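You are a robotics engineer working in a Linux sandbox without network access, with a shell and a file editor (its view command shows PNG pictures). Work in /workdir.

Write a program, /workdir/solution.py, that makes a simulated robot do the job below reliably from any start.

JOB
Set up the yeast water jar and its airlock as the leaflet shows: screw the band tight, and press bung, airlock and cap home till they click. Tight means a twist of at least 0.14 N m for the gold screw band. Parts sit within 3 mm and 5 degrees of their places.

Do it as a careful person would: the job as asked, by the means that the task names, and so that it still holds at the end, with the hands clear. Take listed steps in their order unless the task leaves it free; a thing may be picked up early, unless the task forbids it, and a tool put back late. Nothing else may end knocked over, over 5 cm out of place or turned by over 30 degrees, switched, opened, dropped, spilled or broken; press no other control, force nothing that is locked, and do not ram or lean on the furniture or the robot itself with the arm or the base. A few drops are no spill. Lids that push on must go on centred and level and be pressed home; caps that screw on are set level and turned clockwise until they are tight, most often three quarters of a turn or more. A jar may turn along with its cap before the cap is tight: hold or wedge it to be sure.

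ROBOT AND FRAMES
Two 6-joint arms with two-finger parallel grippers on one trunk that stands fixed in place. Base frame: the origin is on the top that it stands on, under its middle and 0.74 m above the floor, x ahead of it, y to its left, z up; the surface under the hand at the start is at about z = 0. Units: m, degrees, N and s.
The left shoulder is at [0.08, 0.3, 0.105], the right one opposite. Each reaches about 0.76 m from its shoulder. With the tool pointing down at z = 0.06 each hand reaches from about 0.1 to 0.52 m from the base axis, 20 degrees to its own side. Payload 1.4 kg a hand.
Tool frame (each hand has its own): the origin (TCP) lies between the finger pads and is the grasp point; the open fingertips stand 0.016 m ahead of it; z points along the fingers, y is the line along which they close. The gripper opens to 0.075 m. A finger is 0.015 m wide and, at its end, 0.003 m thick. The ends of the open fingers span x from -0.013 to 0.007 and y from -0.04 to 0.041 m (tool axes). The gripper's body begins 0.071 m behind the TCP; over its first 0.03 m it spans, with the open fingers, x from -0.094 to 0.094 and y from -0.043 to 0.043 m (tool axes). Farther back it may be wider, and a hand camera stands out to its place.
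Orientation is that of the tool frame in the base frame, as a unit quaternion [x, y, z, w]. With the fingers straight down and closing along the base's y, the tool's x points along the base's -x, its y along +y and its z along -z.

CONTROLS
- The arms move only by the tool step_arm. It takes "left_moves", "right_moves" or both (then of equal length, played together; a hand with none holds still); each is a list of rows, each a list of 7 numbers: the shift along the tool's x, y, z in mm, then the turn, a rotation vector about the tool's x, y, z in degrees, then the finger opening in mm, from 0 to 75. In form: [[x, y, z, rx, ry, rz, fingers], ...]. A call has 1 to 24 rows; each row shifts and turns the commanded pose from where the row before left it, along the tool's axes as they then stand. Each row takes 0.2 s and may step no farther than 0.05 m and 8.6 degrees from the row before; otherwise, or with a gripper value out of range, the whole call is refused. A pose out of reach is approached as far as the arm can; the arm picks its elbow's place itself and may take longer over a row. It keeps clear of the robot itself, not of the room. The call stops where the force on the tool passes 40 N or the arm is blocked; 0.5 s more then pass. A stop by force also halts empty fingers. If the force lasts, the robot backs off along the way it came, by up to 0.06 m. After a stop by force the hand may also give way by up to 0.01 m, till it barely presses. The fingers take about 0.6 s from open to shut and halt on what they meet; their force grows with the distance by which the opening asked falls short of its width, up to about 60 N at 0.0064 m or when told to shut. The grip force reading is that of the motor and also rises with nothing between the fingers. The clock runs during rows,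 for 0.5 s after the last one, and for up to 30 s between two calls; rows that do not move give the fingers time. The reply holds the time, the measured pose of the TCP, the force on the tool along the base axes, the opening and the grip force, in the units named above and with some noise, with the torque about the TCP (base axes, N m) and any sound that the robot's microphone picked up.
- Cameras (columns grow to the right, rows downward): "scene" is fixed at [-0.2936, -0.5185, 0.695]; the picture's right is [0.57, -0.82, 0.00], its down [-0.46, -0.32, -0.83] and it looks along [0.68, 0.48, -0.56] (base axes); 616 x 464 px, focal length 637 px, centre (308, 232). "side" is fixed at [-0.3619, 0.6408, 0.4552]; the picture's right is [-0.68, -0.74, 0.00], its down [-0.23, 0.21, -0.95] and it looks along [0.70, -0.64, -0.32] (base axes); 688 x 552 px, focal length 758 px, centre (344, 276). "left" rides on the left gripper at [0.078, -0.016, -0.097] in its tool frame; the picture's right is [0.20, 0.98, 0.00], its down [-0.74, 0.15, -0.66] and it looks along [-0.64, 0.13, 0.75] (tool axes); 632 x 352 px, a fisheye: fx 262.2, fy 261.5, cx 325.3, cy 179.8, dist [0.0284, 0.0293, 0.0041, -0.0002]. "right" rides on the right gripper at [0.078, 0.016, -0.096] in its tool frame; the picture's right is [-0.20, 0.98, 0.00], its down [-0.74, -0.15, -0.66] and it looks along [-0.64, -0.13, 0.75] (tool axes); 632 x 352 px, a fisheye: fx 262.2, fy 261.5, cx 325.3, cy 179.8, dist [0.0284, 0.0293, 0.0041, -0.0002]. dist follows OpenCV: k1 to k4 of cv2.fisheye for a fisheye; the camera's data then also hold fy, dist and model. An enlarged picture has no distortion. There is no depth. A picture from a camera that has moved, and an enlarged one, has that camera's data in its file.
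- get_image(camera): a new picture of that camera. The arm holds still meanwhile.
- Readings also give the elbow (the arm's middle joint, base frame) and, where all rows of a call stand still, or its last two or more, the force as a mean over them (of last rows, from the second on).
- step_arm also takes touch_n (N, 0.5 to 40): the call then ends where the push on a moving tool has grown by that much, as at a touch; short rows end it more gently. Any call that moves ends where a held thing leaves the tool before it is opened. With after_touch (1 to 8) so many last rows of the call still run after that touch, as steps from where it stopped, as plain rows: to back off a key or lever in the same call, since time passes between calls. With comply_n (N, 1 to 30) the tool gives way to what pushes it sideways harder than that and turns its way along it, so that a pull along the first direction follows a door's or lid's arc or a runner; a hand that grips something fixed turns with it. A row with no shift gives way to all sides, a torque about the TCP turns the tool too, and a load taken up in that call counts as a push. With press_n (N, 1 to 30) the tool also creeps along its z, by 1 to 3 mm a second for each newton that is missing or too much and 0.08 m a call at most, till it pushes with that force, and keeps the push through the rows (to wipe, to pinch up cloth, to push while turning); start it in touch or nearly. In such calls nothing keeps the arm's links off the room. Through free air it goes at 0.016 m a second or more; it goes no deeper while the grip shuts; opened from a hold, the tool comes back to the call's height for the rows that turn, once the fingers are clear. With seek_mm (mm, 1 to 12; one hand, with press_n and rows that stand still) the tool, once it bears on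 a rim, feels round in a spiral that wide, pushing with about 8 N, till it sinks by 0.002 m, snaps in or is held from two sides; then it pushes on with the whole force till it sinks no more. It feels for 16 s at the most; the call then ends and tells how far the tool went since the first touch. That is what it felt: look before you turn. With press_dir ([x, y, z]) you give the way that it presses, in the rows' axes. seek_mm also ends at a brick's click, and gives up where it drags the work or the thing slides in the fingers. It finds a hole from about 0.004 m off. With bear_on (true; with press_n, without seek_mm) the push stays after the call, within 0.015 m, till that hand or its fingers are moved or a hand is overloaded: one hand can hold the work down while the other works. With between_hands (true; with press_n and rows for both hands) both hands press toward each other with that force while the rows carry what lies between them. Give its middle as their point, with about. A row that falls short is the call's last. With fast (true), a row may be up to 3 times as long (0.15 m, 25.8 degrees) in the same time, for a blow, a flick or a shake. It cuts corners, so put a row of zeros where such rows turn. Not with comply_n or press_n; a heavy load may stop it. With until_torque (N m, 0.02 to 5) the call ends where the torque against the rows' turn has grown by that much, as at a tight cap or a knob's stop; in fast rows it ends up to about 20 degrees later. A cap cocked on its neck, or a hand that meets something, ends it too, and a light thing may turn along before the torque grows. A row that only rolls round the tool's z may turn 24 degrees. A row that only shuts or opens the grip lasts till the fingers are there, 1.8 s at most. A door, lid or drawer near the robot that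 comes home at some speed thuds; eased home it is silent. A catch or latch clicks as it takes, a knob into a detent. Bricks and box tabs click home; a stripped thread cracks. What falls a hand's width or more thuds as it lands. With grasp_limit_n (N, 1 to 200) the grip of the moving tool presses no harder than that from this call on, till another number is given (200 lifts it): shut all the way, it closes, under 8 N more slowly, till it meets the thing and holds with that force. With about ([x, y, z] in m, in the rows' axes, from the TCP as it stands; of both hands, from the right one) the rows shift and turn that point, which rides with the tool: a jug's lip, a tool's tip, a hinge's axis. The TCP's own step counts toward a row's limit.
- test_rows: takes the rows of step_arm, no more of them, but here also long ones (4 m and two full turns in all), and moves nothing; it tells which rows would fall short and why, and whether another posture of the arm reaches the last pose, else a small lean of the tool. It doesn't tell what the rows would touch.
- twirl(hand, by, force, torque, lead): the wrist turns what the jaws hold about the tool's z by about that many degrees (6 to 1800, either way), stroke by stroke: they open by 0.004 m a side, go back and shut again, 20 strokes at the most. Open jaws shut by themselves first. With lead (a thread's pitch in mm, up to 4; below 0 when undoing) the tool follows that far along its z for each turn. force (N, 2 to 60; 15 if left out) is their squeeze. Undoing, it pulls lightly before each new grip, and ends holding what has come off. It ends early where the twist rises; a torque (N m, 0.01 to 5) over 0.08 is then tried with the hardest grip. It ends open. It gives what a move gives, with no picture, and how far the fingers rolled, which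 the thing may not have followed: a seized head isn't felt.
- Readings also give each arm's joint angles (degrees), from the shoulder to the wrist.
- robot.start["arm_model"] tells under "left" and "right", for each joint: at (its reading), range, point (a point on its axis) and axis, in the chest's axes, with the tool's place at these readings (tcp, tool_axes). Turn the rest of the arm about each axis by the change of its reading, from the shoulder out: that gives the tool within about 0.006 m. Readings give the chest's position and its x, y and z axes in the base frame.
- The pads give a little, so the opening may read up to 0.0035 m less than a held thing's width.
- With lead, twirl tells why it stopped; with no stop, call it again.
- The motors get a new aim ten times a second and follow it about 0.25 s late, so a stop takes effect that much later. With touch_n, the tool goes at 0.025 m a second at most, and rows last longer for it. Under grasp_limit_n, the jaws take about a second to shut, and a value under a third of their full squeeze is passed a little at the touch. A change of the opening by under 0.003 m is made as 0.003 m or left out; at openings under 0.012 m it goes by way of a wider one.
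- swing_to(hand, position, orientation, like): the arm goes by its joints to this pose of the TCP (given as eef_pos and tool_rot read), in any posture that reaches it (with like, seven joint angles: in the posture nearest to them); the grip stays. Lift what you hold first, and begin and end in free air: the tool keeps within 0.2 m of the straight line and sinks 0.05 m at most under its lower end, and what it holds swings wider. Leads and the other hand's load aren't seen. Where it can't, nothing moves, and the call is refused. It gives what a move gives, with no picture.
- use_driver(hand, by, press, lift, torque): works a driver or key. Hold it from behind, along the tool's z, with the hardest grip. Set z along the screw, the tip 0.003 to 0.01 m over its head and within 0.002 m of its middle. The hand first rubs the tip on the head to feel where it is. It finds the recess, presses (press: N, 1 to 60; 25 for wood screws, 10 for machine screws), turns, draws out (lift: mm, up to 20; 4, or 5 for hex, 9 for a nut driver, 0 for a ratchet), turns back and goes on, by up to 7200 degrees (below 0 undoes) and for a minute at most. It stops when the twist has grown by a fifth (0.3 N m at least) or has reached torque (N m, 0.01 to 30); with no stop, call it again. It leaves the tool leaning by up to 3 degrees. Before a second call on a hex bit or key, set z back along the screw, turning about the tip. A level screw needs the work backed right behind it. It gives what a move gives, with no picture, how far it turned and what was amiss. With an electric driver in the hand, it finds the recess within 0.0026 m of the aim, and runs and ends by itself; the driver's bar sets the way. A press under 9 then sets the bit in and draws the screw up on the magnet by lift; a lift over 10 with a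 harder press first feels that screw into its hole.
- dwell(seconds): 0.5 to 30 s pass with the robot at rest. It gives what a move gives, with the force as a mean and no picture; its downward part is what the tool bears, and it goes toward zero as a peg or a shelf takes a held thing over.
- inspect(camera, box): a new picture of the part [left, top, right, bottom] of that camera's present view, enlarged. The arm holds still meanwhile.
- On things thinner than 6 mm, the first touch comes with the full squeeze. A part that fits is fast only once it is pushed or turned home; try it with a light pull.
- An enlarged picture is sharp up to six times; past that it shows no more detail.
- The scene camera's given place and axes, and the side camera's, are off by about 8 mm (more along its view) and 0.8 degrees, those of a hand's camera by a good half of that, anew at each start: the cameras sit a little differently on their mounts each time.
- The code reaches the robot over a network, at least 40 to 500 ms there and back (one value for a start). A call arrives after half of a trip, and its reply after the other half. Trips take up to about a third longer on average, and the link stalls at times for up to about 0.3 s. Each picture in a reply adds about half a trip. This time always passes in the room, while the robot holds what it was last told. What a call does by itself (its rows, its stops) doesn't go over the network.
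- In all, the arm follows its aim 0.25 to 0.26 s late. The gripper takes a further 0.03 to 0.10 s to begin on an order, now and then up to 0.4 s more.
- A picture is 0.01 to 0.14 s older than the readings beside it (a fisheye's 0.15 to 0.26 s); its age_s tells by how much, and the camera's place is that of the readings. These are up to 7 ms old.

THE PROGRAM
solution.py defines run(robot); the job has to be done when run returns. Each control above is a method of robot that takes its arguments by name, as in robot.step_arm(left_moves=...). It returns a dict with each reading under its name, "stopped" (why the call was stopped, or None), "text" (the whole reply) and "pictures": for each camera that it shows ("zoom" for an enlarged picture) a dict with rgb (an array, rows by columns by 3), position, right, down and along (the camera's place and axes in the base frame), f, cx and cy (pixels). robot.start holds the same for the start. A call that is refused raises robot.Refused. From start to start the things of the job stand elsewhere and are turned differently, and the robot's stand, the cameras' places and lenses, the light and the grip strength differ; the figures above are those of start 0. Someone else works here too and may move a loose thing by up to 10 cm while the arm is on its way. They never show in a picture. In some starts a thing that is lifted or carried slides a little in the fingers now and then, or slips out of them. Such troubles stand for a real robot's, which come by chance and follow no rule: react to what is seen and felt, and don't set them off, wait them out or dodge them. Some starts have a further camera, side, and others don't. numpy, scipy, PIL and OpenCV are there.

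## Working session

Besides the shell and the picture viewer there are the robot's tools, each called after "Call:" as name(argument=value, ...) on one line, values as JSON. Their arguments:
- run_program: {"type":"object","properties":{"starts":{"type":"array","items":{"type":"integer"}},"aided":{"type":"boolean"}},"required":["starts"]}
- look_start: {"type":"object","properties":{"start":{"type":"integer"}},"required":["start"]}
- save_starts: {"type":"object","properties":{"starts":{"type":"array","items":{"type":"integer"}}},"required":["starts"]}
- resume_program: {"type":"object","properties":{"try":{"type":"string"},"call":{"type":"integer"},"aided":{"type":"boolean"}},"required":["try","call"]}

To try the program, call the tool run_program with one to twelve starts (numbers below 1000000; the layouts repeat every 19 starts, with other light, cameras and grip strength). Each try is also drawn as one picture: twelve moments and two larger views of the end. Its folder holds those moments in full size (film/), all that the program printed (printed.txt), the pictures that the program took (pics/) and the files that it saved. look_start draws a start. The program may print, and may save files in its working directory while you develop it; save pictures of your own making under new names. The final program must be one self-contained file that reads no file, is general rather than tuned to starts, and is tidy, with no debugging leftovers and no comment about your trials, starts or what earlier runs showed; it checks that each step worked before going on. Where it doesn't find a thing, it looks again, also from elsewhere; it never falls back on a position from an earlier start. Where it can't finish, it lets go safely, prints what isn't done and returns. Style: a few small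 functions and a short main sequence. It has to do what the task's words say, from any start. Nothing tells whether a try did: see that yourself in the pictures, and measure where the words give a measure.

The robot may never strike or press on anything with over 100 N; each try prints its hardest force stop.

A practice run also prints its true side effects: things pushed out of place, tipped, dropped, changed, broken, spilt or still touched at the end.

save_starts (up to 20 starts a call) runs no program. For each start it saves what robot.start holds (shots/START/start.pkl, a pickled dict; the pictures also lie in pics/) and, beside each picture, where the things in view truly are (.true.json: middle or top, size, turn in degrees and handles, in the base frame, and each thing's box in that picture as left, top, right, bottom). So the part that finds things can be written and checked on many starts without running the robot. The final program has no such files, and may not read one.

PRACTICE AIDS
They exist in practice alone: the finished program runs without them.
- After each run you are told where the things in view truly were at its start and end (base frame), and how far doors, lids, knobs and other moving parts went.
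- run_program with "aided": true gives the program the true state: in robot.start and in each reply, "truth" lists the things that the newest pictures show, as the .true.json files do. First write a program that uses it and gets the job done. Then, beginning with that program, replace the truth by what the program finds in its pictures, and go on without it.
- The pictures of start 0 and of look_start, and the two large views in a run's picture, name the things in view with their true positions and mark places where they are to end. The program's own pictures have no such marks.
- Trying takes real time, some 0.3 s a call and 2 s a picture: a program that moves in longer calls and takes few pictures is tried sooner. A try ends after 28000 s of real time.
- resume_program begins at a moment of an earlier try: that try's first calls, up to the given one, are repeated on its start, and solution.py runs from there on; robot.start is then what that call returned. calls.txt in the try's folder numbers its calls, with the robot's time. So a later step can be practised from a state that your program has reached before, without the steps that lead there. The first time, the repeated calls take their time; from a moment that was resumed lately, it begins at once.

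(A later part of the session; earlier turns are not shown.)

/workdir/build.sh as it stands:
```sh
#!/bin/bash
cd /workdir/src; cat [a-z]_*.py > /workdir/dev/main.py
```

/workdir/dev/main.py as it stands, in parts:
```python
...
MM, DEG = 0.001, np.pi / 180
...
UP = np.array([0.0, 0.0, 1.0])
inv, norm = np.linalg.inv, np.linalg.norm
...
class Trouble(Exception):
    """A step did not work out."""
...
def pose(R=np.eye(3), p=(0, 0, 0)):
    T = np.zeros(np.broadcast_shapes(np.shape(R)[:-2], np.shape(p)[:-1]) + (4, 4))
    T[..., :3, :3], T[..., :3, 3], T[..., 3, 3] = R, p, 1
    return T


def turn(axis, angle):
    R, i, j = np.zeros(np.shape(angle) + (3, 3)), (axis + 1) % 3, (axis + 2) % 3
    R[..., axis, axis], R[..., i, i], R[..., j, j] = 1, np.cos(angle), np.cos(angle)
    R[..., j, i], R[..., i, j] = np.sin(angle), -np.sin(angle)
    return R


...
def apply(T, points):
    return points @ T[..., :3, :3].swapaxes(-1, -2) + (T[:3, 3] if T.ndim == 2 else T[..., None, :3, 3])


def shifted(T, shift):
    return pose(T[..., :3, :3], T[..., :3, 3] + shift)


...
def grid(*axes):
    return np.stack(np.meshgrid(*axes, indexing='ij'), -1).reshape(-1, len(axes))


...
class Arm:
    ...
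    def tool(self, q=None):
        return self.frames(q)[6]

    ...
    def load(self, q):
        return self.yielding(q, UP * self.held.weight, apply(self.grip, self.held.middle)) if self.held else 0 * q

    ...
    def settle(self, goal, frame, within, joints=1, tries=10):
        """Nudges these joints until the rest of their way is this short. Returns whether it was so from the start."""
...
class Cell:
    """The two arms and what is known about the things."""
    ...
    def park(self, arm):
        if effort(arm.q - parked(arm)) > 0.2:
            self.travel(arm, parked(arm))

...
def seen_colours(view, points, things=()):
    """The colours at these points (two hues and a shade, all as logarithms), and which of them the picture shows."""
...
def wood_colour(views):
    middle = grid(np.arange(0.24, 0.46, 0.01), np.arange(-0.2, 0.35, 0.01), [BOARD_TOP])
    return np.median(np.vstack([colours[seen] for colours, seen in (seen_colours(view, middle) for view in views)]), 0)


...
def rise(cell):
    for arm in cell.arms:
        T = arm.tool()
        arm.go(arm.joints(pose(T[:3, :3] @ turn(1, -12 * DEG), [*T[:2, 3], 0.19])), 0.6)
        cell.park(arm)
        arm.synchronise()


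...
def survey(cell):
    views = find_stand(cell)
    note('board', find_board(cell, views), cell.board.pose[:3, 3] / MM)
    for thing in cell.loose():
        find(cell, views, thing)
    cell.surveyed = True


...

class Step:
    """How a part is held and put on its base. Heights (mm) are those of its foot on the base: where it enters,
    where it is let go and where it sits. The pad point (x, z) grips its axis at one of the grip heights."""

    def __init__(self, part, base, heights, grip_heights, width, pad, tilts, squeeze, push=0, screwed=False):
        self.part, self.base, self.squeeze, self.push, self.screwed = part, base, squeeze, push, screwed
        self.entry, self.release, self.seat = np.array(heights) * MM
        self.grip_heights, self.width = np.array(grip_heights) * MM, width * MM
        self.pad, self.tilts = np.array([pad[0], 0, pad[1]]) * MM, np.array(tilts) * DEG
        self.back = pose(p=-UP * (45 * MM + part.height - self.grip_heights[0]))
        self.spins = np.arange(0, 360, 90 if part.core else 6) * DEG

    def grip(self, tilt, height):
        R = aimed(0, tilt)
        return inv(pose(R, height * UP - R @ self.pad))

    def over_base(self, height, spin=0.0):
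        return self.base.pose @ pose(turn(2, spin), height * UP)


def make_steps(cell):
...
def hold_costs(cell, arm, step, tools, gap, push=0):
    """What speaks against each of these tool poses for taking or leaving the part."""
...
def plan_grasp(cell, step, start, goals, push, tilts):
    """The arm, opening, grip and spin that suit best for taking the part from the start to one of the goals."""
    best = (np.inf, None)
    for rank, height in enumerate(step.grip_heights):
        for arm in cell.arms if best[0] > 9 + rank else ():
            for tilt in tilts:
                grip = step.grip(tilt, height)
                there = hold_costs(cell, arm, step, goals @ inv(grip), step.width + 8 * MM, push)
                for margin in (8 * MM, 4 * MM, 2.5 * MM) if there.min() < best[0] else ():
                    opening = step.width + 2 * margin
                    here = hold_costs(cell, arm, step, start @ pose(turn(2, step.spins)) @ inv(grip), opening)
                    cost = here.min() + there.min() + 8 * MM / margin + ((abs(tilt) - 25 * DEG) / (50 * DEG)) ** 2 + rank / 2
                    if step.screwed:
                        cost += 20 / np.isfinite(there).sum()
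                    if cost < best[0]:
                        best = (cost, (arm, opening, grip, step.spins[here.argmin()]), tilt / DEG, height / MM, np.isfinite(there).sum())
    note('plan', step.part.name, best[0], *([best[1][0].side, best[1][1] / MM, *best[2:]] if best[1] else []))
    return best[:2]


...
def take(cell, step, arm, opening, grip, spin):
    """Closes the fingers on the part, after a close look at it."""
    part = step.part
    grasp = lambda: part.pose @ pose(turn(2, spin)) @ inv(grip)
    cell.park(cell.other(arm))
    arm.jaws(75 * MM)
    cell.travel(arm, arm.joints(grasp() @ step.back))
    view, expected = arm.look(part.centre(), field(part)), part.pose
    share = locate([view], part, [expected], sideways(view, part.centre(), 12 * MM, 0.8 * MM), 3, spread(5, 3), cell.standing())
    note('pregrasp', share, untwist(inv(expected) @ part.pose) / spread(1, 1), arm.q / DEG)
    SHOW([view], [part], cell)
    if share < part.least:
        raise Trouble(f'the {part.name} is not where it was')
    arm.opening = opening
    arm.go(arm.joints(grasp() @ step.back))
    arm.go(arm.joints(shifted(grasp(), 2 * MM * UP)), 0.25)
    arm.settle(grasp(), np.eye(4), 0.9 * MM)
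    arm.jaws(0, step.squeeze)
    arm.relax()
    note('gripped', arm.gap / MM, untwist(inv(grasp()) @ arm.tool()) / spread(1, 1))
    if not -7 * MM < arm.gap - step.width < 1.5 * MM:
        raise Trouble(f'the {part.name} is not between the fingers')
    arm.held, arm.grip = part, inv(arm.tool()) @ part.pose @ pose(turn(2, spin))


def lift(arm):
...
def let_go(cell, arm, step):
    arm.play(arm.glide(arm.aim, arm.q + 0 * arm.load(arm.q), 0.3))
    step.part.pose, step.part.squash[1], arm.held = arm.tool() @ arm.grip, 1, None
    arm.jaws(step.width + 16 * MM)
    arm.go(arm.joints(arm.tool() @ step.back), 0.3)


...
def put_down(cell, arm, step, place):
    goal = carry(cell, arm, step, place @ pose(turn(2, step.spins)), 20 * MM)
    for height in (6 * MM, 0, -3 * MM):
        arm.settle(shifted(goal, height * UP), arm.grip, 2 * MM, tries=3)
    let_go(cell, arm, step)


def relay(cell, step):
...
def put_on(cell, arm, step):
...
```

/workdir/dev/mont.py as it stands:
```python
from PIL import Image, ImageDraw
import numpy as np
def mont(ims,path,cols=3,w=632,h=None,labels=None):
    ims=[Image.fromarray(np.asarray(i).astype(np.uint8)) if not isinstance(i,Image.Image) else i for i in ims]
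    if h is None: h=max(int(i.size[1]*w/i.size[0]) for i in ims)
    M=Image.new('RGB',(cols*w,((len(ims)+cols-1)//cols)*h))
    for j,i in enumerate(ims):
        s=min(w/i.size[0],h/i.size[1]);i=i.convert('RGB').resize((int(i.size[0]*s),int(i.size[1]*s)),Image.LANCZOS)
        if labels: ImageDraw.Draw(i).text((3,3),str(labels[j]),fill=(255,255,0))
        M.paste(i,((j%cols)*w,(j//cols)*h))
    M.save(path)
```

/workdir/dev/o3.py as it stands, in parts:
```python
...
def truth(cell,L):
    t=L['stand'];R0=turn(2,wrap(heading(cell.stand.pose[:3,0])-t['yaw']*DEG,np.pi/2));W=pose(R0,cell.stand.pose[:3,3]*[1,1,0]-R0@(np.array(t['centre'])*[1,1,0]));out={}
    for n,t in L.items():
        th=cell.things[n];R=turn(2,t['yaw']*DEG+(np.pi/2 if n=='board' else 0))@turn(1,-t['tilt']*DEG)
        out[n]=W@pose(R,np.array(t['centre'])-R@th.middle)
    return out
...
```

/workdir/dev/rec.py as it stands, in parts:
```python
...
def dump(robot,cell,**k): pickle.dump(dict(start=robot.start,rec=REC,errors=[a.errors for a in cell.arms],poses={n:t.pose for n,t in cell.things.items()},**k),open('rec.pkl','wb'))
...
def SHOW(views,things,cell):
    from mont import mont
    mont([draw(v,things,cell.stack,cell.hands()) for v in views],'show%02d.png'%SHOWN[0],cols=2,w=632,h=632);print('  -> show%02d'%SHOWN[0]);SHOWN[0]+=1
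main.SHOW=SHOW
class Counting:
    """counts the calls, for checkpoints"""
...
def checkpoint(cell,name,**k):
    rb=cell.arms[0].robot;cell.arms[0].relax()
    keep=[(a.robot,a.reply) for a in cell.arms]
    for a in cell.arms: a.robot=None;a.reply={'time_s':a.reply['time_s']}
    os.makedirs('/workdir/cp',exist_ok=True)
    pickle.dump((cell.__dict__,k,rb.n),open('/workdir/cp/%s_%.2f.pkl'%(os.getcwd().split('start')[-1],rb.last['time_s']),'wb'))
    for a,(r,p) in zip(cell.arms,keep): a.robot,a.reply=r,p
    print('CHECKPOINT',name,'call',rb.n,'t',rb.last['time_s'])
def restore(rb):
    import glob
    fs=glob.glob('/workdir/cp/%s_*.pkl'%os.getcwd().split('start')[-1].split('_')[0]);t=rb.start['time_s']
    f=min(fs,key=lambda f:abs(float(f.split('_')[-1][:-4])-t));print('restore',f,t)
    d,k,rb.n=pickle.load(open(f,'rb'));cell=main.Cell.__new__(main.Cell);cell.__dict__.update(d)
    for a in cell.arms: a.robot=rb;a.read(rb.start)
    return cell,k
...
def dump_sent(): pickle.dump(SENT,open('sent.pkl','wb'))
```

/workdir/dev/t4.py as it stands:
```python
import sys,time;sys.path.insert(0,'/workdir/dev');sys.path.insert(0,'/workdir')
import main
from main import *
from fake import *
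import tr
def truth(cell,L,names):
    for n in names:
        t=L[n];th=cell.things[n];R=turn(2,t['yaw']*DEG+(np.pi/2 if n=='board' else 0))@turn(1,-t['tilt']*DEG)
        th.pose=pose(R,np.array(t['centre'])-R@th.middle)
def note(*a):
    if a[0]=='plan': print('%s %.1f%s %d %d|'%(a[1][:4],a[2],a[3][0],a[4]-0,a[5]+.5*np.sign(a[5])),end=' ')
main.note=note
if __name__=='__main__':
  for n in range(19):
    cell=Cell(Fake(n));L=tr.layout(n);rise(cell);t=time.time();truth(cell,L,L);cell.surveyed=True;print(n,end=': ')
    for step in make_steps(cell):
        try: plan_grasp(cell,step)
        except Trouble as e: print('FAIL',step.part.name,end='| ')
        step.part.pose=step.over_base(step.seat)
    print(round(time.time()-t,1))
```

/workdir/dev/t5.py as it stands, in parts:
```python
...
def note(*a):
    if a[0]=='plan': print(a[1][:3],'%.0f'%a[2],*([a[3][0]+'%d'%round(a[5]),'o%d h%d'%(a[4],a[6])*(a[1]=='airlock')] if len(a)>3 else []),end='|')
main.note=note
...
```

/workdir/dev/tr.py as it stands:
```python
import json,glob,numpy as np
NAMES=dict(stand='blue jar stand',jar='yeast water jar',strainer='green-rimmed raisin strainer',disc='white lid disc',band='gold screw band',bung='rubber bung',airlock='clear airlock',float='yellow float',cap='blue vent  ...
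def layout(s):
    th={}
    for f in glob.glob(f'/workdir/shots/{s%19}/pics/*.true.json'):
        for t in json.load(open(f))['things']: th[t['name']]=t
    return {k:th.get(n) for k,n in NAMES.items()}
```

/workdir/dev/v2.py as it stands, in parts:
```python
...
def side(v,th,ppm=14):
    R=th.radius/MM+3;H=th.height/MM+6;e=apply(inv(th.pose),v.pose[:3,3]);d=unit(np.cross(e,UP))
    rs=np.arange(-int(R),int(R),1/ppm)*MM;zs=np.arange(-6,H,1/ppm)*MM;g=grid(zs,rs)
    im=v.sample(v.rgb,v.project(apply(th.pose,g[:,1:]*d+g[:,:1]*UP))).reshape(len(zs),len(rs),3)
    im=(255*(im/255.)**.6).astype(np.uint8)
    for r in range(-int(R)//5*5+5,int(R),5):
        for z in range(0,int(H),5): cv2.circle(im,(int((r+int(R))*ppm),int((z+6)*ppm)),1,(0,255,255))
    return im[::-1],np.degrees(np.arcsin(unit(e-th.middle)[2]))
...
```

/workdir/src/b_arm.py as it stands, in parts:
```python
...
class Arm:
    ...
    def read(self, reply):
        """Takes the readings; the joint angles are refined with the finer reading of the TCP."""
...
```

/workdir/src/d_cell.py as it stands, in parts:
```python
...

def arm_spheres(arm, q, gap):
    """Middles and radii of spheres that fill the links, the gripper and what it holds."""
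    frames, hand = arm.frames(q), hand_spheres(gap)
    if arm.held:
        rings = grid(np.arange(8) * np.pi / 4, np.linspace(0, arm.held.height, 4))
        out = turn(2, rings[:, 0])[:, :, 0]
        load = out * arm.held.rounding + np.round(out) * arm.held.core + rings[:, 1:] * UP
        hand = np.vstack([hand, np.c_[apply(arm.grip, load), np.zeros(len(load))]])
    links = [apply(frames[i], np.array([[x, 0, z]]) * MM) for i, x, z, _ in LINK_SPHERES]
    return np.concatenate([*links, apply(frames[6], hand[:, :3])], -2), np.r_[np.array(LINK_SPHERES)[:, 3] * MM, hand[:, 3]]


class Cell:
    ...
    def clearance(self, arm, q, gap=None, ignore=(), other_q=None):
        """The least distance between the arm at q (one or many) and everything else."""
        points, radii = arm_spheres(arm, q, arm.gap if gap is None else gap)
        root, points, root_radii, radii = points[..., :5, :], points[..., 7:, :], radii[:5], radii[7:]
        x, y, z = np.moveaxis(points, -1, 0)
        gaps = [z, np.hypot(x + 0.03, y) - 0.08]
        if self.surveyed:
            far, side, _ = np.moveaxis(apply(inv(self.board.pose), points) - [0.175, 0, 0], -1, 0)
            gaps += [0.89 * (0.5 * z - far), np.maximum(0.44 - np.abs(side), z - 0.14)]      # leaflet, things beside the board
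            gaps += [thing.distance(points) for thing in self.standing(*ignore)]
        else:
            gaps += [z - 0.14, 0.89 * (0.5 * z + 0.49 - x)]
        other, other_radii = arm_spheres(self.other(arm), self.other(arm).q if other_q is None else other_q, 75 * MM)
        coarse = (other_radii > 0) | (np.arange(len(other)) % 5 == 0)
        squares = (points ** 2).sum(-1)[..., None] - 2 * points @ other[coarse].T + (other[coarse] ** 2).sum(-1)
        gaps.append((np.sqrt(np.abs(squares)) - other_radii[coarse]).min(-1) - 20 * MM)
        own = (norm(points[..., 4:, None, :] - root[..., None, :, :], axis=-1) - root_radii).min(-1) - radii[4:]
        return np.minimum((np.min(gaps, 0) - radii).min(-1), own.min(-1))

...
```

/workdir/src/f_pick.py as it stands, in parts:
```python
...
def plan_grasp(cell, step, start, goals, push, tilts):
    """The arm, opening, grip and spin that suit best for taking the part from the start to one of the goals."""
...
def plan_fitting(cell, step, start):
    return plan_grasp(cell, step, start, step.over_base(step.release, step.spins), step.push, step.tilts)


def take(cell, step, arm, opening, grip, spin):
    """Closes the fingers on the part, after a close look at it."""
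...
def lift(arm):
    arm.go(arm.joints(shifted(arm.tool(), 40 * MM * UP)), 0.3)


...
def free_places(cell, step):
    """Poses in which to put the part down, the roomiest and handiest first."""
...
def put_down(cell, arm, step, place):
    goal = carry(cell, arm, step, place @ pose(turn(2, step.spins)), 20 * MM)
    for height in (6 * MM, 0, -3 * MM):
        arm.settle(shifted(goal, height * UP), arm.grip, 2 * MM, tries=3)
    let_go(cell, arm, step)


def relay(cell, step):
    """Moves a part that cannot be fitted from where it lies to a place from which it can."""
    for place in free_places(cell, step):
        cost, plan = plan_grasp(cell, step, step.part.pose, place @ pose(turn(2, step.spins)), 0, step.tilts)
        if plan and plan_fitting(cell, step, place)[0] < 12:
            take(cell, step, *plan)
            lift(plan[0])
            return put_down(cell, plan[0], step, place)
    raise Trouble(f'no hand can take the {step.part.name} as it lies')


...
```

```bash
cd /workdir; python3 - <<'E'
p='src/d_cell.py';s=open(p).read()
s=s.replace("def arm_spheres(arm, q, gap):","def arm_spheres(arm, q, gap, ignore=()):").replace("""    if arm.held:
        rings""","""    if arm.held and arm.held not in ignore:
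        rings""").replace("arm_spheres(arm, q, arm.gap if gap is None else gap)","arm_spheres(arm, q, arm.gap if gap is None else gap, ignore)")
open(p,'w').write(s)
p='src/f_pick.py';s=open(p).read()
i=s.index('def relay(')
s=s[:i]+'''def plan_relay(cell, step, limit):
    """A grasp and a place for the part from which it is easier to fit, if both cost less than the limit."""
    for place in free_places(cell, step):
        if plan_fitting(cell, step, place)[0] < min(limit, 10):
            cost, plan = plan_grasp(cell, step, step.part.pose, place @ pose(turn(2, step.spins)), 0, step.tilts)
            if cost < limit:
                return plan, place
    return None, None


def pick(cell, step):
    """Lifts the part, by way of a better place if it lies awkwardly. Returns the arm that has it."""
    cost, plan = plan_fitting(cell, step, step.part.pose)
    detour, place = plan_relay(cell, step, cost - 3) if cost > 11 else (None, None)
    if detour:
        take(cell, step, *detour)
        lift(detour[0])
        put_down(cell, detour[0], step, place)
        cost, plan = plan_fitting(cell, step, step.part.pose)
    if not plan:
        raise Trouble(f'no hand can take the {step.part.name} as it lies')
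    take(cell, step, *plan)
    lift(plan[0])
    return plan[0]


'''
open(p,'w').write(s)
E
./build.sh; export OMP_NUM_THREADS=1; sed -i "s/if a\[0\]=='plan':/if a[0]=='plan' and (a[1] in('airlock','cap') or a[2]>8):/" dev/t5.py
python3 dev/t5.py 0 1 2 3 4 5 6 7 8 > /tmp/a.txt 2>&1 & python3 dev/t5.py 9 10 11 12 13 14 15 16 17 18 2>&1 | cut -c1-520; wait; cut -c1-520 /tmp/a.txt
```

```text
9: arc 160|air 7 r80 o54 h52|cap 5 l35 |21 310
10: arc 140|air 8 r80 o54 h52|cap 5 l40 |14 305
11: arc 124|air 7 r-55 o54 h52|cap 4 r35 |17 305
12: arc 144|air 7 r-60 o54 h52|cap 5 r40 |15 302
13: arc 152|air 7 l-55 o54 h52|cap 4 r40 |20 317
14: arc 132|air 16 r90 o42 h38|air 7 l75 o54 h52|air 13 r90 o42 h38|air 5 l50 o54 h52|air 13 r90 o42 h38|air 8 r90 o54 h52|air 13 r90 o42 h38|air 7 r75 o54 h52|air 13 r90 o42 h38|air 7 r75 o54 h52|air 15 r90 o42 h38|air 6 l60 o54 h52|air inf|air 7 r-60 o54 h52|air inf|air 7 r80 o54 h52|air 13 r90 o42 h38|air 10 l90 o46 h52|air 7 l55 o46 h52|air 13 r90 o42 h38|air 7 r85 o54 h52|air 13 r90 o42 h38|air 7 r90 o54 h52|cap 4 r40 |67 324
15: arc 148|air 7 r-55 o54 h52|cap 4 r40 |20 299
16: arc 136|air 6 r60 o54 h52|cap 4 l40 |13 300
17: arc 160|air 5 l35 o54 h52|cap 4 l40 |20 317
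18: arc 152|air 7 r80 o54 h52|cap 4 l40 |25 314
0: arc 152|air 7 l70 o54 h52|cap 4 l40 |16 301
1: arc 156|air 13 l-60 o42 h65|air 7 l85 o54 h52|air inf|air 8 r90 o54 h52|air 13 l-80 o42 h65|air 7 l-65 o54 h52|air 10 l-65 o42 h65|air 8 l-65 o54 h52|cap 4 l35 |37 346
2: arc 136|air 7 r70 o54 h52|cap 5 l40 |18 306
3: arc 148|air 7 r-55 o54 h52|cap 4 r35 |24 315
4: arc 148|air 7 r75 o54 h52|cap 4 r40 |17 311
5: arc 152|air 17 r90 o42 h38|air 7 r75 o54 h52|air 14 r90 o42 h38|air 7 r75 o54 h52|cap 4 r40 |26 319
6: arc 144|air 7 l-50 o54 h52|cap inf|cap 4 l40 |cap 3 r15 |cap inf|FAIL cap pick no hand can take the cap as it lies| 15 306
7: arc 144|air 7 r75 o54 h52|cap 4 r40 |18 309
8: arc 156|air 7 l80 o54 h52|cap 4 l40 |16 337
```

```bash
cd /workdir; python3 - <<'E'
p='src/f_pick.py';s=open(p).read()
i=s.index("                for margin in (8 * MM, 4 * MM, 2.5 * MM)");j=s.index("    note('plan'")
s=s[:i]+'''                cost = there.min() + ((abs(tilt) - 25 * DEG) / (50 * DEG)) ** 2 + rank / 2 + step.screwed * 20 / (1 + np.isfinite(there).sum())
                for margin, aside, risk in APPROACHES:
                    if cost + risk < best[0]:
                        opening, off_centre = step.width + 2 * margin * MM, shifted(grip, [0, aside * MM, 0])
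                        here = hold_costs(cell, arm, step, start @ pose(turn(2, step.spins)) @ inv(off_centre), opening)
                        if cost + risk + here.min() < best[0]:
                            best = (cost + risk + here.min(), (arm, opening, off_centre, step.spins[here.argmin()]), tilt / DEG, height / MM, aside)
'''+s[j:]
s=s.replace('''class Step:''','''APPROACHES = [(8, 0, 1), (4, 0, 2), (3, 2, 3.5), (3, -2, 3.5)]      # room beside the part, offset from it (mm), risk


class Step:''')
s=s.replace('''    arm.held, arm.grip = part, inv(arm.tool()) @ part.pose @ pose(turn(2, spin))
''','''    arm.held, arm.grip = part, inv(arm.tool()) @ part.pose @ pose(turn(2, spin))
    arm.grip[1, 3] -= apply(arm.grip, UP * apply(inv(grip), step.pad)[2])[1]        # the jaws centre it
''')
s=s.replace('''        arm.settle(shifted(goal, height * UP), arm.grip, 2 * MM, tries=3)
    let_go(cell, arm, step)
''','''        arm.settle(shifted(goal, height * UP), arm.grip, 2 * MM, tries=3)
    let_go(cell, arm, step)
    step.part.pose = goal
''').replace("arm.q + 0 * arm.load(arm.q)","arm.q").replace("if cost > 11 else","if cost > 13 else")
open(p,'w').write(s)
E
./build.sh; export OMP_NUM_THREADS=1; sed -i "s/'o%d h%d'%(a\[4\],a\[6\])/'o%d h%d a%d'%(a[4],a[6],a[7])/" dev/t5.py
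python3 dev/t5.py 1 5 > /tmp/a.txt 2>&1 & python3 dev/t5.py 6 14 2>&1 | cut -c1-520; wait; cut -c1-520 /tmp/a.txt
cat > solution.py <<'E'
import sys;sys.path.insert(0,'/workdir/dev')
from main import *
from rec import *
import main,time,tr,os
LOG=open('log.txt','w')
def note(*a): print(*[np.round(x, 2) if isinstance(x, (float, np.ndarray)) else x for x in a],file=LOG,flush=True)
main.note=note
import rec;rec.print=note
def run(robot):
    robot=Counting(robot);t=time.process_time()
    if robot.start['time_s']>1: cell,k=restore(robot)
    else: cell=Cell(robot)
    try:
        if not cell.surveyed:
            rise(cell);survey(cell);dump(robot,cell)
        for step in make_steps(cell)[len(cell.stack)-1:]:
            checkpoint(cell,step.part.name)
            arm=pick(cell,step);put_on(cell,arm,step);cell.stack.append(step.part)
        for arm in cell.arms: cell.park(arm)
    except Trouble as e: print('TROUBLE',len(cell.stack),e)
    finally: dump_sent();print('cpu',round(time.process_time()-t))
E
sed -i "s/    mont(\[draw(v,things,cell.stack,cell.hands()) for v in views\],'show%02d.png'%SHOWN\[0\],cols=2,w=632,h=632)/    mont([draw(v,[t for t in things if t.pose is not None],cell.stack,cell.hands()) for v in views],'show%02d.jpg'%SHOWN[0],cols=len(views),w=632,h=632)/" dev/rec.py; grep -n "show%02d" dev/rec.py
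```

```text
6: arc 144|air 7 l-50 o54 h52 a0|FAIL airlock put the right camera cannot get a view| cap inf|cap 4 l40 |cap 3 r15 |cap 4 l40 |13 322
14: arc 132|air 14 r90 o44 h38 a2|air 7 l75 o54 h52 a0|air 11 r90 o44 h38 a2|air 5 l50 o54 h52 a0|air 11 r90 o44 h38 a2|air 8 r90 o54 h52 a0|air 11 r90 o44 h38 a2|air 7 r75 o54 h52 a0|air 11 r90 o44 h38 a2|air 7 r75 o54 h52 a0|air 13 r90 o44 h38 a2|air 6 l60 o54 h52 a0|air inf|air 7 r-60 o54 h52 a0|air inf|air 7 r80 o54 h52 a0|air 12 r90 o44 h38 a2|air 10 l90 o46 h52 a0|air 7 l55 o46 h52 a0|air 11 r90 o44 h38 a2|air 7 r85 o54 h52 a0|air 11 r90 o44 h38 a2|air 7 r85 o54 h52 a0|cap 4 r40 |62 322
1: arc 156|air 12 l-55 o44 h65 a-2|cap 4 l35 |19 314
5: arc 152|air 14 r90 o44 h38 a-2|air 7 r75 o54 h52 a0|air 10 r90 o44 h38 a-2|air 7 r75 o54 h52 a0|cap 4 r40 |25 325
36:    mont([draw(v,[t for t in things if t.pose is not None],cell.stack,cell.hands()) for v in views],'show%02d.jpg'%SHOWN[0],cols=len(views),w=632,h=632);print('  -> show%02d'%SHOWN[0]);SHOWN[0]+=1
```

Call:
run_program(starts=[115,119], aided=true)

```text
start 115: the program ran to its end; ended at 278 s after 126 calls; force stops 0; side effects: none; picture: runs/026_start115/film.png
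truly, at the start (base frame, m): blue jar stand middle [0.357, 0.101, 0.032], turned 108.0 degrees; yeast water jar middle [0.49, 0.179, 0.075], turned -169.0 degrees; green-rimmed raisin strainer middle [0.225, 0.218, 0.027], turned -116.0 degrees; white lid disc middle [0.321, 0.251, 0.022], turned 177.0 degrees; yellow float middle [0.175, 0.042, 0.012], turned -90.0 degrees; gold screw band middle [0.505, 0.3, 0.022], turned -50.0 degrees; rubber bung middle [0.229, -0.094, 0.024], turned 87.0 degrees; clear airlock middle [0.44, -0.038, 0.031], turned -11.0 degrees; blue vent cap middle [0.367, -0.177, 0.018], turned 69.0 degrees; airlock rest middle [0.41, -0.095, 0.023], turned -90.0 degrees; airlock board middle [0.37, 0.07, 0.006], turned -90.0 degrees; airlock leaflet middle [0.65, -0.155, 0.133], turned -90.0 degrees; napkin middle [0.548, -0.566, 0.026], its own corners [[0.475, -0.494, 0.001], [0.531, -0.618, 0.001], [0.5, -0.659, 0.01], [0.69, -0.5, 0.003]], 23% lying open; dark trug handle middle [0.425, 0.69, 0.008], turned -90.0 degrees; trug middle [0.593, 0.683, 0.065], turned -94.0 degrees
truly, at the end (base frame, m): blue jar stand middle [0.357, 0.101, 0.032], turned 108.0 degrees; yeast water jar middle [0.49, 0.179, 0.075], turned -169.0 degrees; green-rimmed raisin strainer middle [0.225, 0.218, 0.027], turned -116.0 degrees; white lid disc middle [0.321, 0.251, 0.022], turned 177.0 degrees; yellow float middle [0.175, 0.042, 0.012], turned -90.0 degrees; gold screw band middle [0.505, 0.3, 0.022], turned -50.0 degrees; rubber bung middle [0.229, -0.094, 0.024], turned 87.0 degrees; clear airlock middle [0.44, -0.038, 0.031], turned -11.0 degrees; blue vent cap middle [0.367, -0.177, 0.018], turned 69.0 degrees; airlock board middle [0.37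, 0.07, 0.006], turned -90.0 degrees; napkin middle [0.548, -0.566, 0.026], its own corners [[0.475, -0.494, 0.001], [0.531, -0.618, 0.001], [0.5, -0.659, 0.01], [0.69, -0.5, 0.003]], 23% lying open
TROUBLE 1 no hand can take the jar as it lies
cpu 66

start 119: the program ran to its end; ended at 935 s after 628 calls; force stops 0; side effects: yj lock is still touched; picture: runs/026_start119/film.png
truly, at the start (base frame, m): blue jar stand middle [0.356, 0.041, 0.032], turned 162.0 degrees; yeast water jar middle [0.495, 0.088, 0.075], turned 129.0 degrees; green-rimmed raisin strainer middle [0.218, 0.209, 0.027], turned 36.0 degrees; white lid disc middle [0.31, 0.33, 0.022], turned -90.0 degrees; yellow float middle [0.171, 0.025, 0.012], turned 88.0 degrees; gold screw band middle [0.492, 0.322, 0.022], turned 40.0 degrees; rubber bung middle [0.284, 0.172, 0.024], turned 120.0 degrees; clear airlock middle [0.348, -0.127, 0.031], turned -99.0 degrees; blue vent cap middle [0.425, -0.228, 0.018], turned -95.0 degrees; airlock rest middle [0.41, -0.095, 0.023], turned -90.0 degrees; airlock board middle [0.37, 0.07, 0.006], turned -90.0 degrees; airlock leaflet middle [0.648, -0.171, 0.133], turned -91.0 degrees; napkin middle [0.548, -0.566, 0.026], its own corners [[0.475, -0.494, 0.001], [0.531, -0.618, 0.001], [0.5, -0.659, 0.01], [0.69, -0.5, 0.003]], 23% lying open; dark trug handle middle [0.425, 0.69, 0.008], turned -90.0 degrees; windmill board middle [0.345, 0.07, -0.275], turned -90.0 degrees
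truly, at the end (base frame, m): blue jar stand middle [0.356, 0.041, 0.032], turned 162.0 degrees; yeast water jar middle [0.356, 0.041, 0.087], turned 160.0 degrees; green-rimmed raisin strainer middle [0.357, 0.041, 0.141], turned -17.0 degrees; white lid disc middle [0.358, 0.041, 0.159], turned -136.0 degrees; yellow float middle [0.171, 0.025, 0.012], turned 88.0 degrees; gold screw band middle [0.356, 0.041, 0.151], turned -179.0 degrees; rubber bung middle [0.358, 0.041, 0.168], turned 110.0 degrees; clear airlock middle [0.358, 0.04, 0.199], turned -129.0 degrees; blue vent cap middle [0.425, -0.228, 0.018], turned -95.0 degrees; airlock board middle [0.37, 0.07, 0.006], turned -90.0 degrees; airlock rest middle [0.41, -0.095, 0.023], turned -90.0 degrees; airlock leaflet middle [0.648, -0.171, 0.133], turned -91.0 degrees
TROUBLE 6 the right arm stopped: stopped in row 4 (right hand): the arm was blocked; the commanded pose is now the measured one
cpu 152
```

```bash
cd /workdir; grep -v "show\|gauge\|sight" runs/026_start115/log.txt | cut -c1-150; echo; grep -v "show\|gauge\|sight" runs/026_start119/log.txt | cut -c1-150
```

```text
board 0.7 [370.58  70.43   0.32]
spot rest [418. -94.] 0.5 [0.85]
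spot band [518. 302.] 0.25 [0.62 0.24 0.4 ]
spot jar [ 150. -346.] 0.22 [0.06]
spot jar [ 502. -386.] 0.21 [0.35]
spot jar [ 122. -282.] 0.2 [0.14]
spot jar [346. -98.] 0.18 [0.27]
spot strainer [226. 222.] 0.17 [0.72 0.22 0.14]
spot cap [ 370. -174.] 0.53 [0.74 0.3  0.53]
spot float [166.  62.] 0.21 [0.27 0.78 0.23]
spot bung [230. -94.] 0.48 [0.69 0.45 0.36]
spot airlock [442. -38.] 0.4 [0.27 0.53 0.28]
spot disc [314. 250.] 0.36 [0.83 0.21 0.46]
CHECKPOINT jar call 126 t 278.1
plan jar inf
plan jar 2.25 left 73.6 35.0 80.0 0
plan jar inf
plan jar 1.99 right 73.6 35.0 80.0 0
plan jar inf
plan jar 2.15 right 73.6 35.0 80.0 0
plan jar inf
plan jar 1.84 right 73.6 35.0 80.0 0
plan jar inf
plan jar 3.2 left 73.6 25.0 80.0 0
plan jar inf
plan jar 1.85 left 73.6 25.0 80.0 0
plan jar inf

board 0.68 [361.37  64.11   0.09]
spot rest [410. -98.] 0.48 [0.83]
spot band [502. 318.] 0.26 [0.68 0.4  0.38]
spot jar [474.  86.] 0.28 [0.57]
spot strainer [210. 214.] 0.18 [0.74 0.23 0.22]
spot cap [ 414. -234.] 0.49 [0.73 0.34 0.59]
spot float [166.  18.] 0.18 [0.32 0.7  0.31]
spot bung [278. 170.] 0.49 [0.59 0.29 0.25]
spot airlock [ 330. -126.] 0.42 [0.33 0.44 0.34]
spot disc [ 534. -358.] 0.37 [0.27 0.34 0.25]
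spot disc [298. 326.] 0.33 [0.84 0.26 0.52]
CHECKPOINT jar call 110 t 232.2
plan jar 1.87 right 73.6 40.0 80.0 0
pregrasp 0.46 [ 0.09 -1.17 -1.55 -0.2  -0.19 -0.03] [43.51 27.47 66.15 42.8   2.2   0.76]
gripped 58.0 [ 0.07  0.04 -0.21  0.11  0.2  -0.07]
 measure [0.46 0.73] [ 0.    0.72  2.94 -0.21  0.1  -0.25] on base [ 0.57 -3.21 59.22 -0.47  0.29 89.49]
 measure [0.48 0.66] [-0.28 -0.36 -2.05  0.06 -0.1  -0.17] on base [-0.26 -1.07 34.63 -0.22  0.7  89.94]
 measure [0.52 0.67] [-0.06  0.04 -0.16  0.24  0.04 -0.12] on base [-0.23 -0.99 34.53 -0.03  0.87 89.84]
dip [-0.19 -0.9  34.24] 40.0 [-0.2 -0.3 -3.8]
bear 0 12.5 [ 0.82 -0.09 14.17  0.2  -0.13 -0.07] [ 0.7  0.3 -1.8] 58.0 18.95 False
check jar [0.5  0.71] [ 0.37 -1.14  0.67  0.09  0.05 -0.38]
CHECKPOINT strainer call 163 t 312.0
plan strainer 5.45 left 62.5 20.0 21.0 0
pregrasp 0.71 [-0.01  1.47  0.55  0.25  0.11 -0.04] [-39.29 -30.87 132.14  63.7  -14.78 -43.94]
gripped 45.8 [ 0.5   0.08  0.17 -0.24  0.91  0.12]
 measure [0.59 0.62 0.45] [ 0.55  0.07  0.69 -0.07  0.06 -0.09] on base [   0.87   -1.15  133.05    1.19    0.82 -114.18]
 measure [0.61 0.62 0.48] [ 0.25 -0.01 -0.08 -0.1  -0.62 -0.02] on base [   0.11    0.5   130.25   -0.88    0.13 -114.35]
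dip [  0.08   0.34 130.08] 126.0 [-0.8  0.3 -0.8]
bear 0 109.5 [ -1.09  -0.78 106.22  -0.22   0.93   0.  ] [ 1.7 -1.3  2.2] 45.8 4.84 False
check strainer [0.67 0.64 0.47] [-0.73 -0.16 -1.09 -0.32  0.48 -0.01]
CHECKPOINT disc call 207 t 377.1
plan disc 3.15 left 43.0 25.0 13.5 0
pregrasp 0.93 [-0.83 -0.31 -0.26  0.01  0.08  0.  ] [  6.54 -23.98 132.49  45.89  -1.48  -0.06]
gripped 25.8 [-0.48  0.41  0.55  0.17  0.46 -0.08]
 measure [0.74 0.64 0.47 0.63] [ 2.07  0.81  1.19  0.36  0.27 -0.21] on base [ 3.25  2.39 41.15  0.47  0.89 -0.03]
 measure [0.78 0.59 0.47 0.63] [ 0.06 -0.83 -0.04  0.12  0.07  0.03] on base [-1.17 -0.73 33.04 -0.03  0.53 -0.09]
 measure [0.75 0.57 0.51 0.61] [-0.17  0.41 -0.49 -0.11  0.21 -0.05] on base [ 0.37  0.39 24.46 -0.2   0.81 -0.  ]
dip [ 0.43  0.39 24.15] 29.0 [-1.5  0.1 -1.6]
bear 0 22.8 [ 1.86  0.75 23.02 -0.1   0.01  0.  ] [ 1.7 -1.2  4.2] 25.8 1.27 False
check disc [0.75 0.58 0.4  0.61] [ 0.22  0.18  0.07  0.08  0.12 -0.04]
CHECKPOINT band call 256 t 450.4
plan band 4.88 left 73.0 35.0 8.0 0
pregrasp 0.66 [-0.21  0.05  0.55  0.07 -0.07  0.01] [  3.06   6.45 112.61  25.64   0.17   2.83]
gripped 56.1 [ 0.06 -0.03 -0.4   0.16  0.25 -0.03]
 measure [0.62 0.42 0.6  0.6 ] [ 0.95  0.31  0.96  0.29 -0.07 -1.9 ] on base [ 0.77  2.24 22.33  0.51  0.22  4.09]
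 measure [0.74 0.44 0.72 0.87] [-0.04  0.35  0.07 -0.62  0.17 -0.22] on base [ 0.67  0.08  1.07 -0.31  1.66  3.72]
dip [0.97 0.07 1.64] 8.7 [-0.3 -0.5 -0.3]
bear 0 -2.5 [ 0.38 -0.09 -1.83 -0.24  0.02  0.  ] [ 1.4 -1.9  1.4] 56.1 4.98 False
stroke 19 37 -3.23 -2.68
stroke 55 37 -4.69 -4.28
stroke 91 37 -5.75 -5.88
stroke 127 37 -7.32 -7.48
twists 136 [ 9  7  4  6  5  7  8  5  8  6  2 10  7  4  4  6  8  6  4  7  6  5  7  9  9  6  8  3  4  3  5  8  5  4  8  5  7  6  6  5  5  6  5  8  9  8 
  7  6  7  4  8  5  6  6  9 10  6  9  7  7  3  3  6  6  7  7  5  2  4  3  3  4  8  7  6  4  6  8 11  6  4  9  7  4  6  5  9  4  8  4 11  4  3  9  5  7
 23 25 26 57] -8.68
check band [0.64 0.39 0.73 0.79] [-0.41  0.55 -0.22 -0.12  0.07  0.06]
CHECKPOINT bung call 462 t 700.8
plan bung 5.83 left 44.0 25.0 16.5 0
pregrasp 0.62 [-0.97 -1.67 -0.28  0.58  0.93  0.01] [-30.92 -22.43 131.    44.78  -0.71  -0.35]
gripped 23.3 [-0.92  0.13 -0.08 -0.14  0.45 -0.13]
 measure [0.43 0.61 0.81 0.63] [-0.98  1.34  2.37 -0.05 -1.12 -4.94] on base [ 1.19  1.05 32.12 -0.13 -0.62 -5.08]
 measure [0.49 0.6  0.81 0.62] [-0.34  0.21 -0.25 -0.81  1.24  0.01] on base [-0.24 -0.07 18.22 -0.56  1.99 -5.2 ]
 measure [0.51 0.61 0.82 0.65] [-0.56  0.1   0.04  0.7   0.18  0.04] on base [-0.41  0.22 13.78  0.86  1.92 -5.22]
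 measure [0.52 0.58 0.76 0.62] [-0.3   0.39 -0.4  -0.17 -0.01 -0.05] on base [-0.34  0.18 13.84  0.51  1.72 -5.16]
 measure [0.53 0.64 0.79 0.62] [ 0.05 -0.78  0.07 -0.32 -0.01  0.02] on base [-0.36 -0.08 14.01  0.1   1.73 -4.95]
dip [-0.31 -0.08 14.09] 20.0 [ 1.2 -1.1  0.5]
bear 0 8.0 [-0.34  0.36 13.06  0.24 -0.41  0.  ] [ 1.4 -0.8  5. ] 27.3 3.04 False
bear 2 8.0 [ 0.04  0.15 12.19  0.19 -0.56  0.  ] [-0.4  0.3  5.4] 27.3 17.28 False
bear 4.0 8.0 [-0.09  0.09 11.97  0.17 -0.52  0.  ] [-1.   0.4  7.3] 26.9 24.53 False
bear 5.5 8.0 [-0.34  0.07 11.7   0.16 -0.47  0.  ] [-0.3 -0.4  9. ] 26.9 29.18 False
bear 7.0 8.0 [-0.39 -0.21 11.58  0.07 -0.46  0.  ] [0.6 1.5 8.5] 26.9 33.12 False
bear 8.5 8.0 [-0.51 -0.22 11.14  0.06 -0.39  0.  ] [-1.7  1.4 10.1] 26.9 37.41 False
bear 10.0 8.0 [-0.45 -0.21 10.66  0.06 -0.32  0.  ] [-1.4  1.8 11.1] 26.9 41.56 False
bear 11.5 8.0 [-0.6  -0.21 10.06  0.04 -0.19  0.  ] [-1.8  3.  12.5] 26.9 45.39 False
bear 13.0 8.0 [-0.67 -0.21  9.63  0.03 -0.11  0.  ] [-1.7  1.2 12.2] 26.9 49.07 False
bear 14.5 8.0 [-0.77 -0.22  9.45  0.03 -0.06  0.  ] [-2.   1.2 14.8] 26.9 53.2 False
bear 16.0 8.0 [-0.89 -0.23  9.08  0.02  0.01 -0.  ] [ 0.2  1.2 16.4] 26.9 57.42 False
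bear 17.5 8.0 [-1.41 -0.52  5.16 -0.13  0.7   0.  ] [-1.2 -0.2 18.8] 26.9 58.22 True
check bung [0.51 0.52 0.62 0.59] [-0.29 -0.24 -0.28 -0.57  0.92  0.01]
CHECKPOINT airlock call 551 t 821.9
plan airlock 10.37 right 46.0 90.0 52.0 0
pregrasp 0.45 [ 0.24 -0.21  0.37 -0.04 -0.45 -0.2 ] [ 56.83   4.42 111.68  47.54  26.43 -30.25]
gripped 37.6 [-2.16 -1.34 -1.36  0.62  0.52 -0.15]
 measure [0.46 0.67 0.73 0.47] [ 0.57  0.95  0.26  0.14  1.18 -1.34] on base [ 1.41 -1.68 37.62 -0.89  1.42 64.11]
 measure [0.45 0.74 0.68 0.45] [-0.12 -0.23 -0.59 -0.48 -0.04 -1.4 ] on base [ 0.25 -0.83 24.81 -0.58  0.09 62.62]
 measure [0.44 0.71 0.7  0.44] [ 0.12 -0.25  0.18 -0.33 -0.03  0.04] on base [ 0.88 -0.7  25.65 -0.27  0.11 62.29]
 measure [0.44 0.63 0.66 0.44] [ 0.02 -0.08 -0.12 -0.05  0.03 -0.12] on base [ 0.38 -0.91 24.33 -0.35  0.42 62.2 ]
 measure [0.44 0.63 0.6  0.52] [ 0.24  0.67  0.8   0.68 -0.1  -0.06] on base [-0.61 -0.1  25.2   0.48  1.03 62.15]
dip [-1.33  1.56 18.45] 23.0 [ 0.1 -1.3 -0.3]
bear 0 4.0 [ 2.03  0.71  7.12  0.37 -0.37  0.  ] [-0.4 -0.2  1.7] 37.6 10.05 False
bear 2 4.0 [ 1.39  1.03  6.46  0.42 -0.37  0.  ] [0.  0.1 4.5] 37.6 24.76 False
bear 4.0 4.0 [ 1.05  1.    5.56  0.41 -0.22  0.  ] [1.9 0.1 5.1] 37.2 36.93 False
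bear 5.5 4.0 [ 0.85  0.89  4.9   0.34 -0.09  0.  ] [0.5 0.1 6.5] 37.2 45.44 False
bear 7.0 4.0 [ 0.57  1.02  4.48  0.25 -0.02  0.  ] [1.  0.3 7.1] 37.2 54.09 False
bear 8.5 4.0 [ 0.27  1.09  3.44  0.05  0.12 -0.  ] [0.  1.2 8.2] 37.2 63.77 False
bear 10.0 4.0 [-0.08  1.25  2.8  -0.05  0.16  0.  ] [0.9 0.7 9.7] 37.2 71.04 False
bear 11.5 4.0 [-0.45  1.71  1.62 -0.24  0.31  0.  ] [-0.5  1.2 12.1] 37.2 79.6 False
bear 13.0 4.0 [-0.82  1.75  0.28 -0.39  0.28  0.  ] [ 0.9  0.5 12.1] 37.2 88.36 False
bear 14.5 4.0 [-1.2   2.15 -0.38 -0.65  0.51  0.  ] [ 0.4  1.2 13.7] 37.2 98.9 False
bear 16.0 4.0 [-1.43  2.27 -0.99 -0.73  0.61  0.  ] [-0.3  1.3 13.9] 37.2 109.24 False
bear 17.5 4.0 [-2.07  1.66 -3.63 -0.95  0.88  0.01] [-0.3  1.5 15.1] 37.2 119.01 False
```

```bash
cd /workdir; ls -l --time-style=+%T runs/026_start119/*.jpg | awk '{print substr($7,25,2), $6}' | tr '\n' ';'; echo; ls -l --time-style=+%T runs/026_start115/show00.jpg runs/026_start115/log.txt runs/026_start119/log.txt runs/026_start119/film.png runs/026_start115/film.png| awk '{print $6,$7}'
cat > dev/o5.py <<'E'
from o3 import *
from mont import mont
ims=[]
for d in sys.argv[2:]:
    cell,V,D=load(d);V=[v for v in V if v.tag=='over' or v.fisheye];T=truth(cell,tr.layout(int(d.split('start')[1])))
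    for a in cell.arms: a.wood=wood_colour([v for v in V if v.arm is a])
    th=cell.things[sys.argv[1]]
    p=apply(T[th.name],th.middle*.7)
    for v in V:
        c,s=seen_colours(v,p+grid(*[[-.01,0,.01]]*2,[0]))
        print(v.arm.side[0],s.sum(),np.median(c,0)-v.arm.wood,round(norm(p-v.pose[:3,3]),2))
    ims+=[v.rgb for v in V]
mont(ims,'/tmp/o.png',cols=3,w=450)
E
python3 dev/o5.py jar runs/026_start115
```

```text
.j 13:16:46;.j 13:17:05;.j 13:17:21;.j 13:17:38;.j 13:18:03;.j 13:18:30;.j 13:18:50;.j 13:19:20;.j 13:19:47;.j 13:20:07;.j 13:20:32;.j 13:21:42;.j 13:22:37;.j 13:22:52;.j 13:23:20;.j 13:23:42;.j 13:24:32;.j 13:25:13;.j 13:25:36;.j 13:25:54;.j 13:26:47;.j 13:27:34;.j 13:27:54;.j 13:28:20;.j 13:28:43;.j 13:29:37;.j 13:30:14;.j 13:39:55;.j 13:40:20;.j 13:41:42;.j 13:42:34;.j 13:43:00;.j 13:44:23;.j 13:45:49;.j 13:47:26;.j 13:48:01;.j 13:49:33;.j 13:50:20;.j 13:50:51;.j 13:51:12;.j 13:51:38;
00:00:00 runs/026_start115/film.png
13:21:25 runs/026_start115/log.txt
13:16:50 runs/026_start115/show00.jpg
00:00:00 runs/026_start119/film.png
13:53:25 runs/026_start119/log.txt
l 9 [ 0.34 -0.2  -0.21] 0.42
l 9 [ 0.32 -0.2  -0.21] 0.46
l 0 [ 0.03  0.12 -0.32] 0.47
l 9 [ 0.34 -0.19 -0.22] 0.44
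r 0 [-0.06  0.21 -0.71] 0.57
r 0 [-0.03  0.16 -0.36] 0.7
r 0 [ 0.02  0.08 -0.23] 0.63
r 9 [ 0.36 -0.21 -0.2 ] 0.51
```

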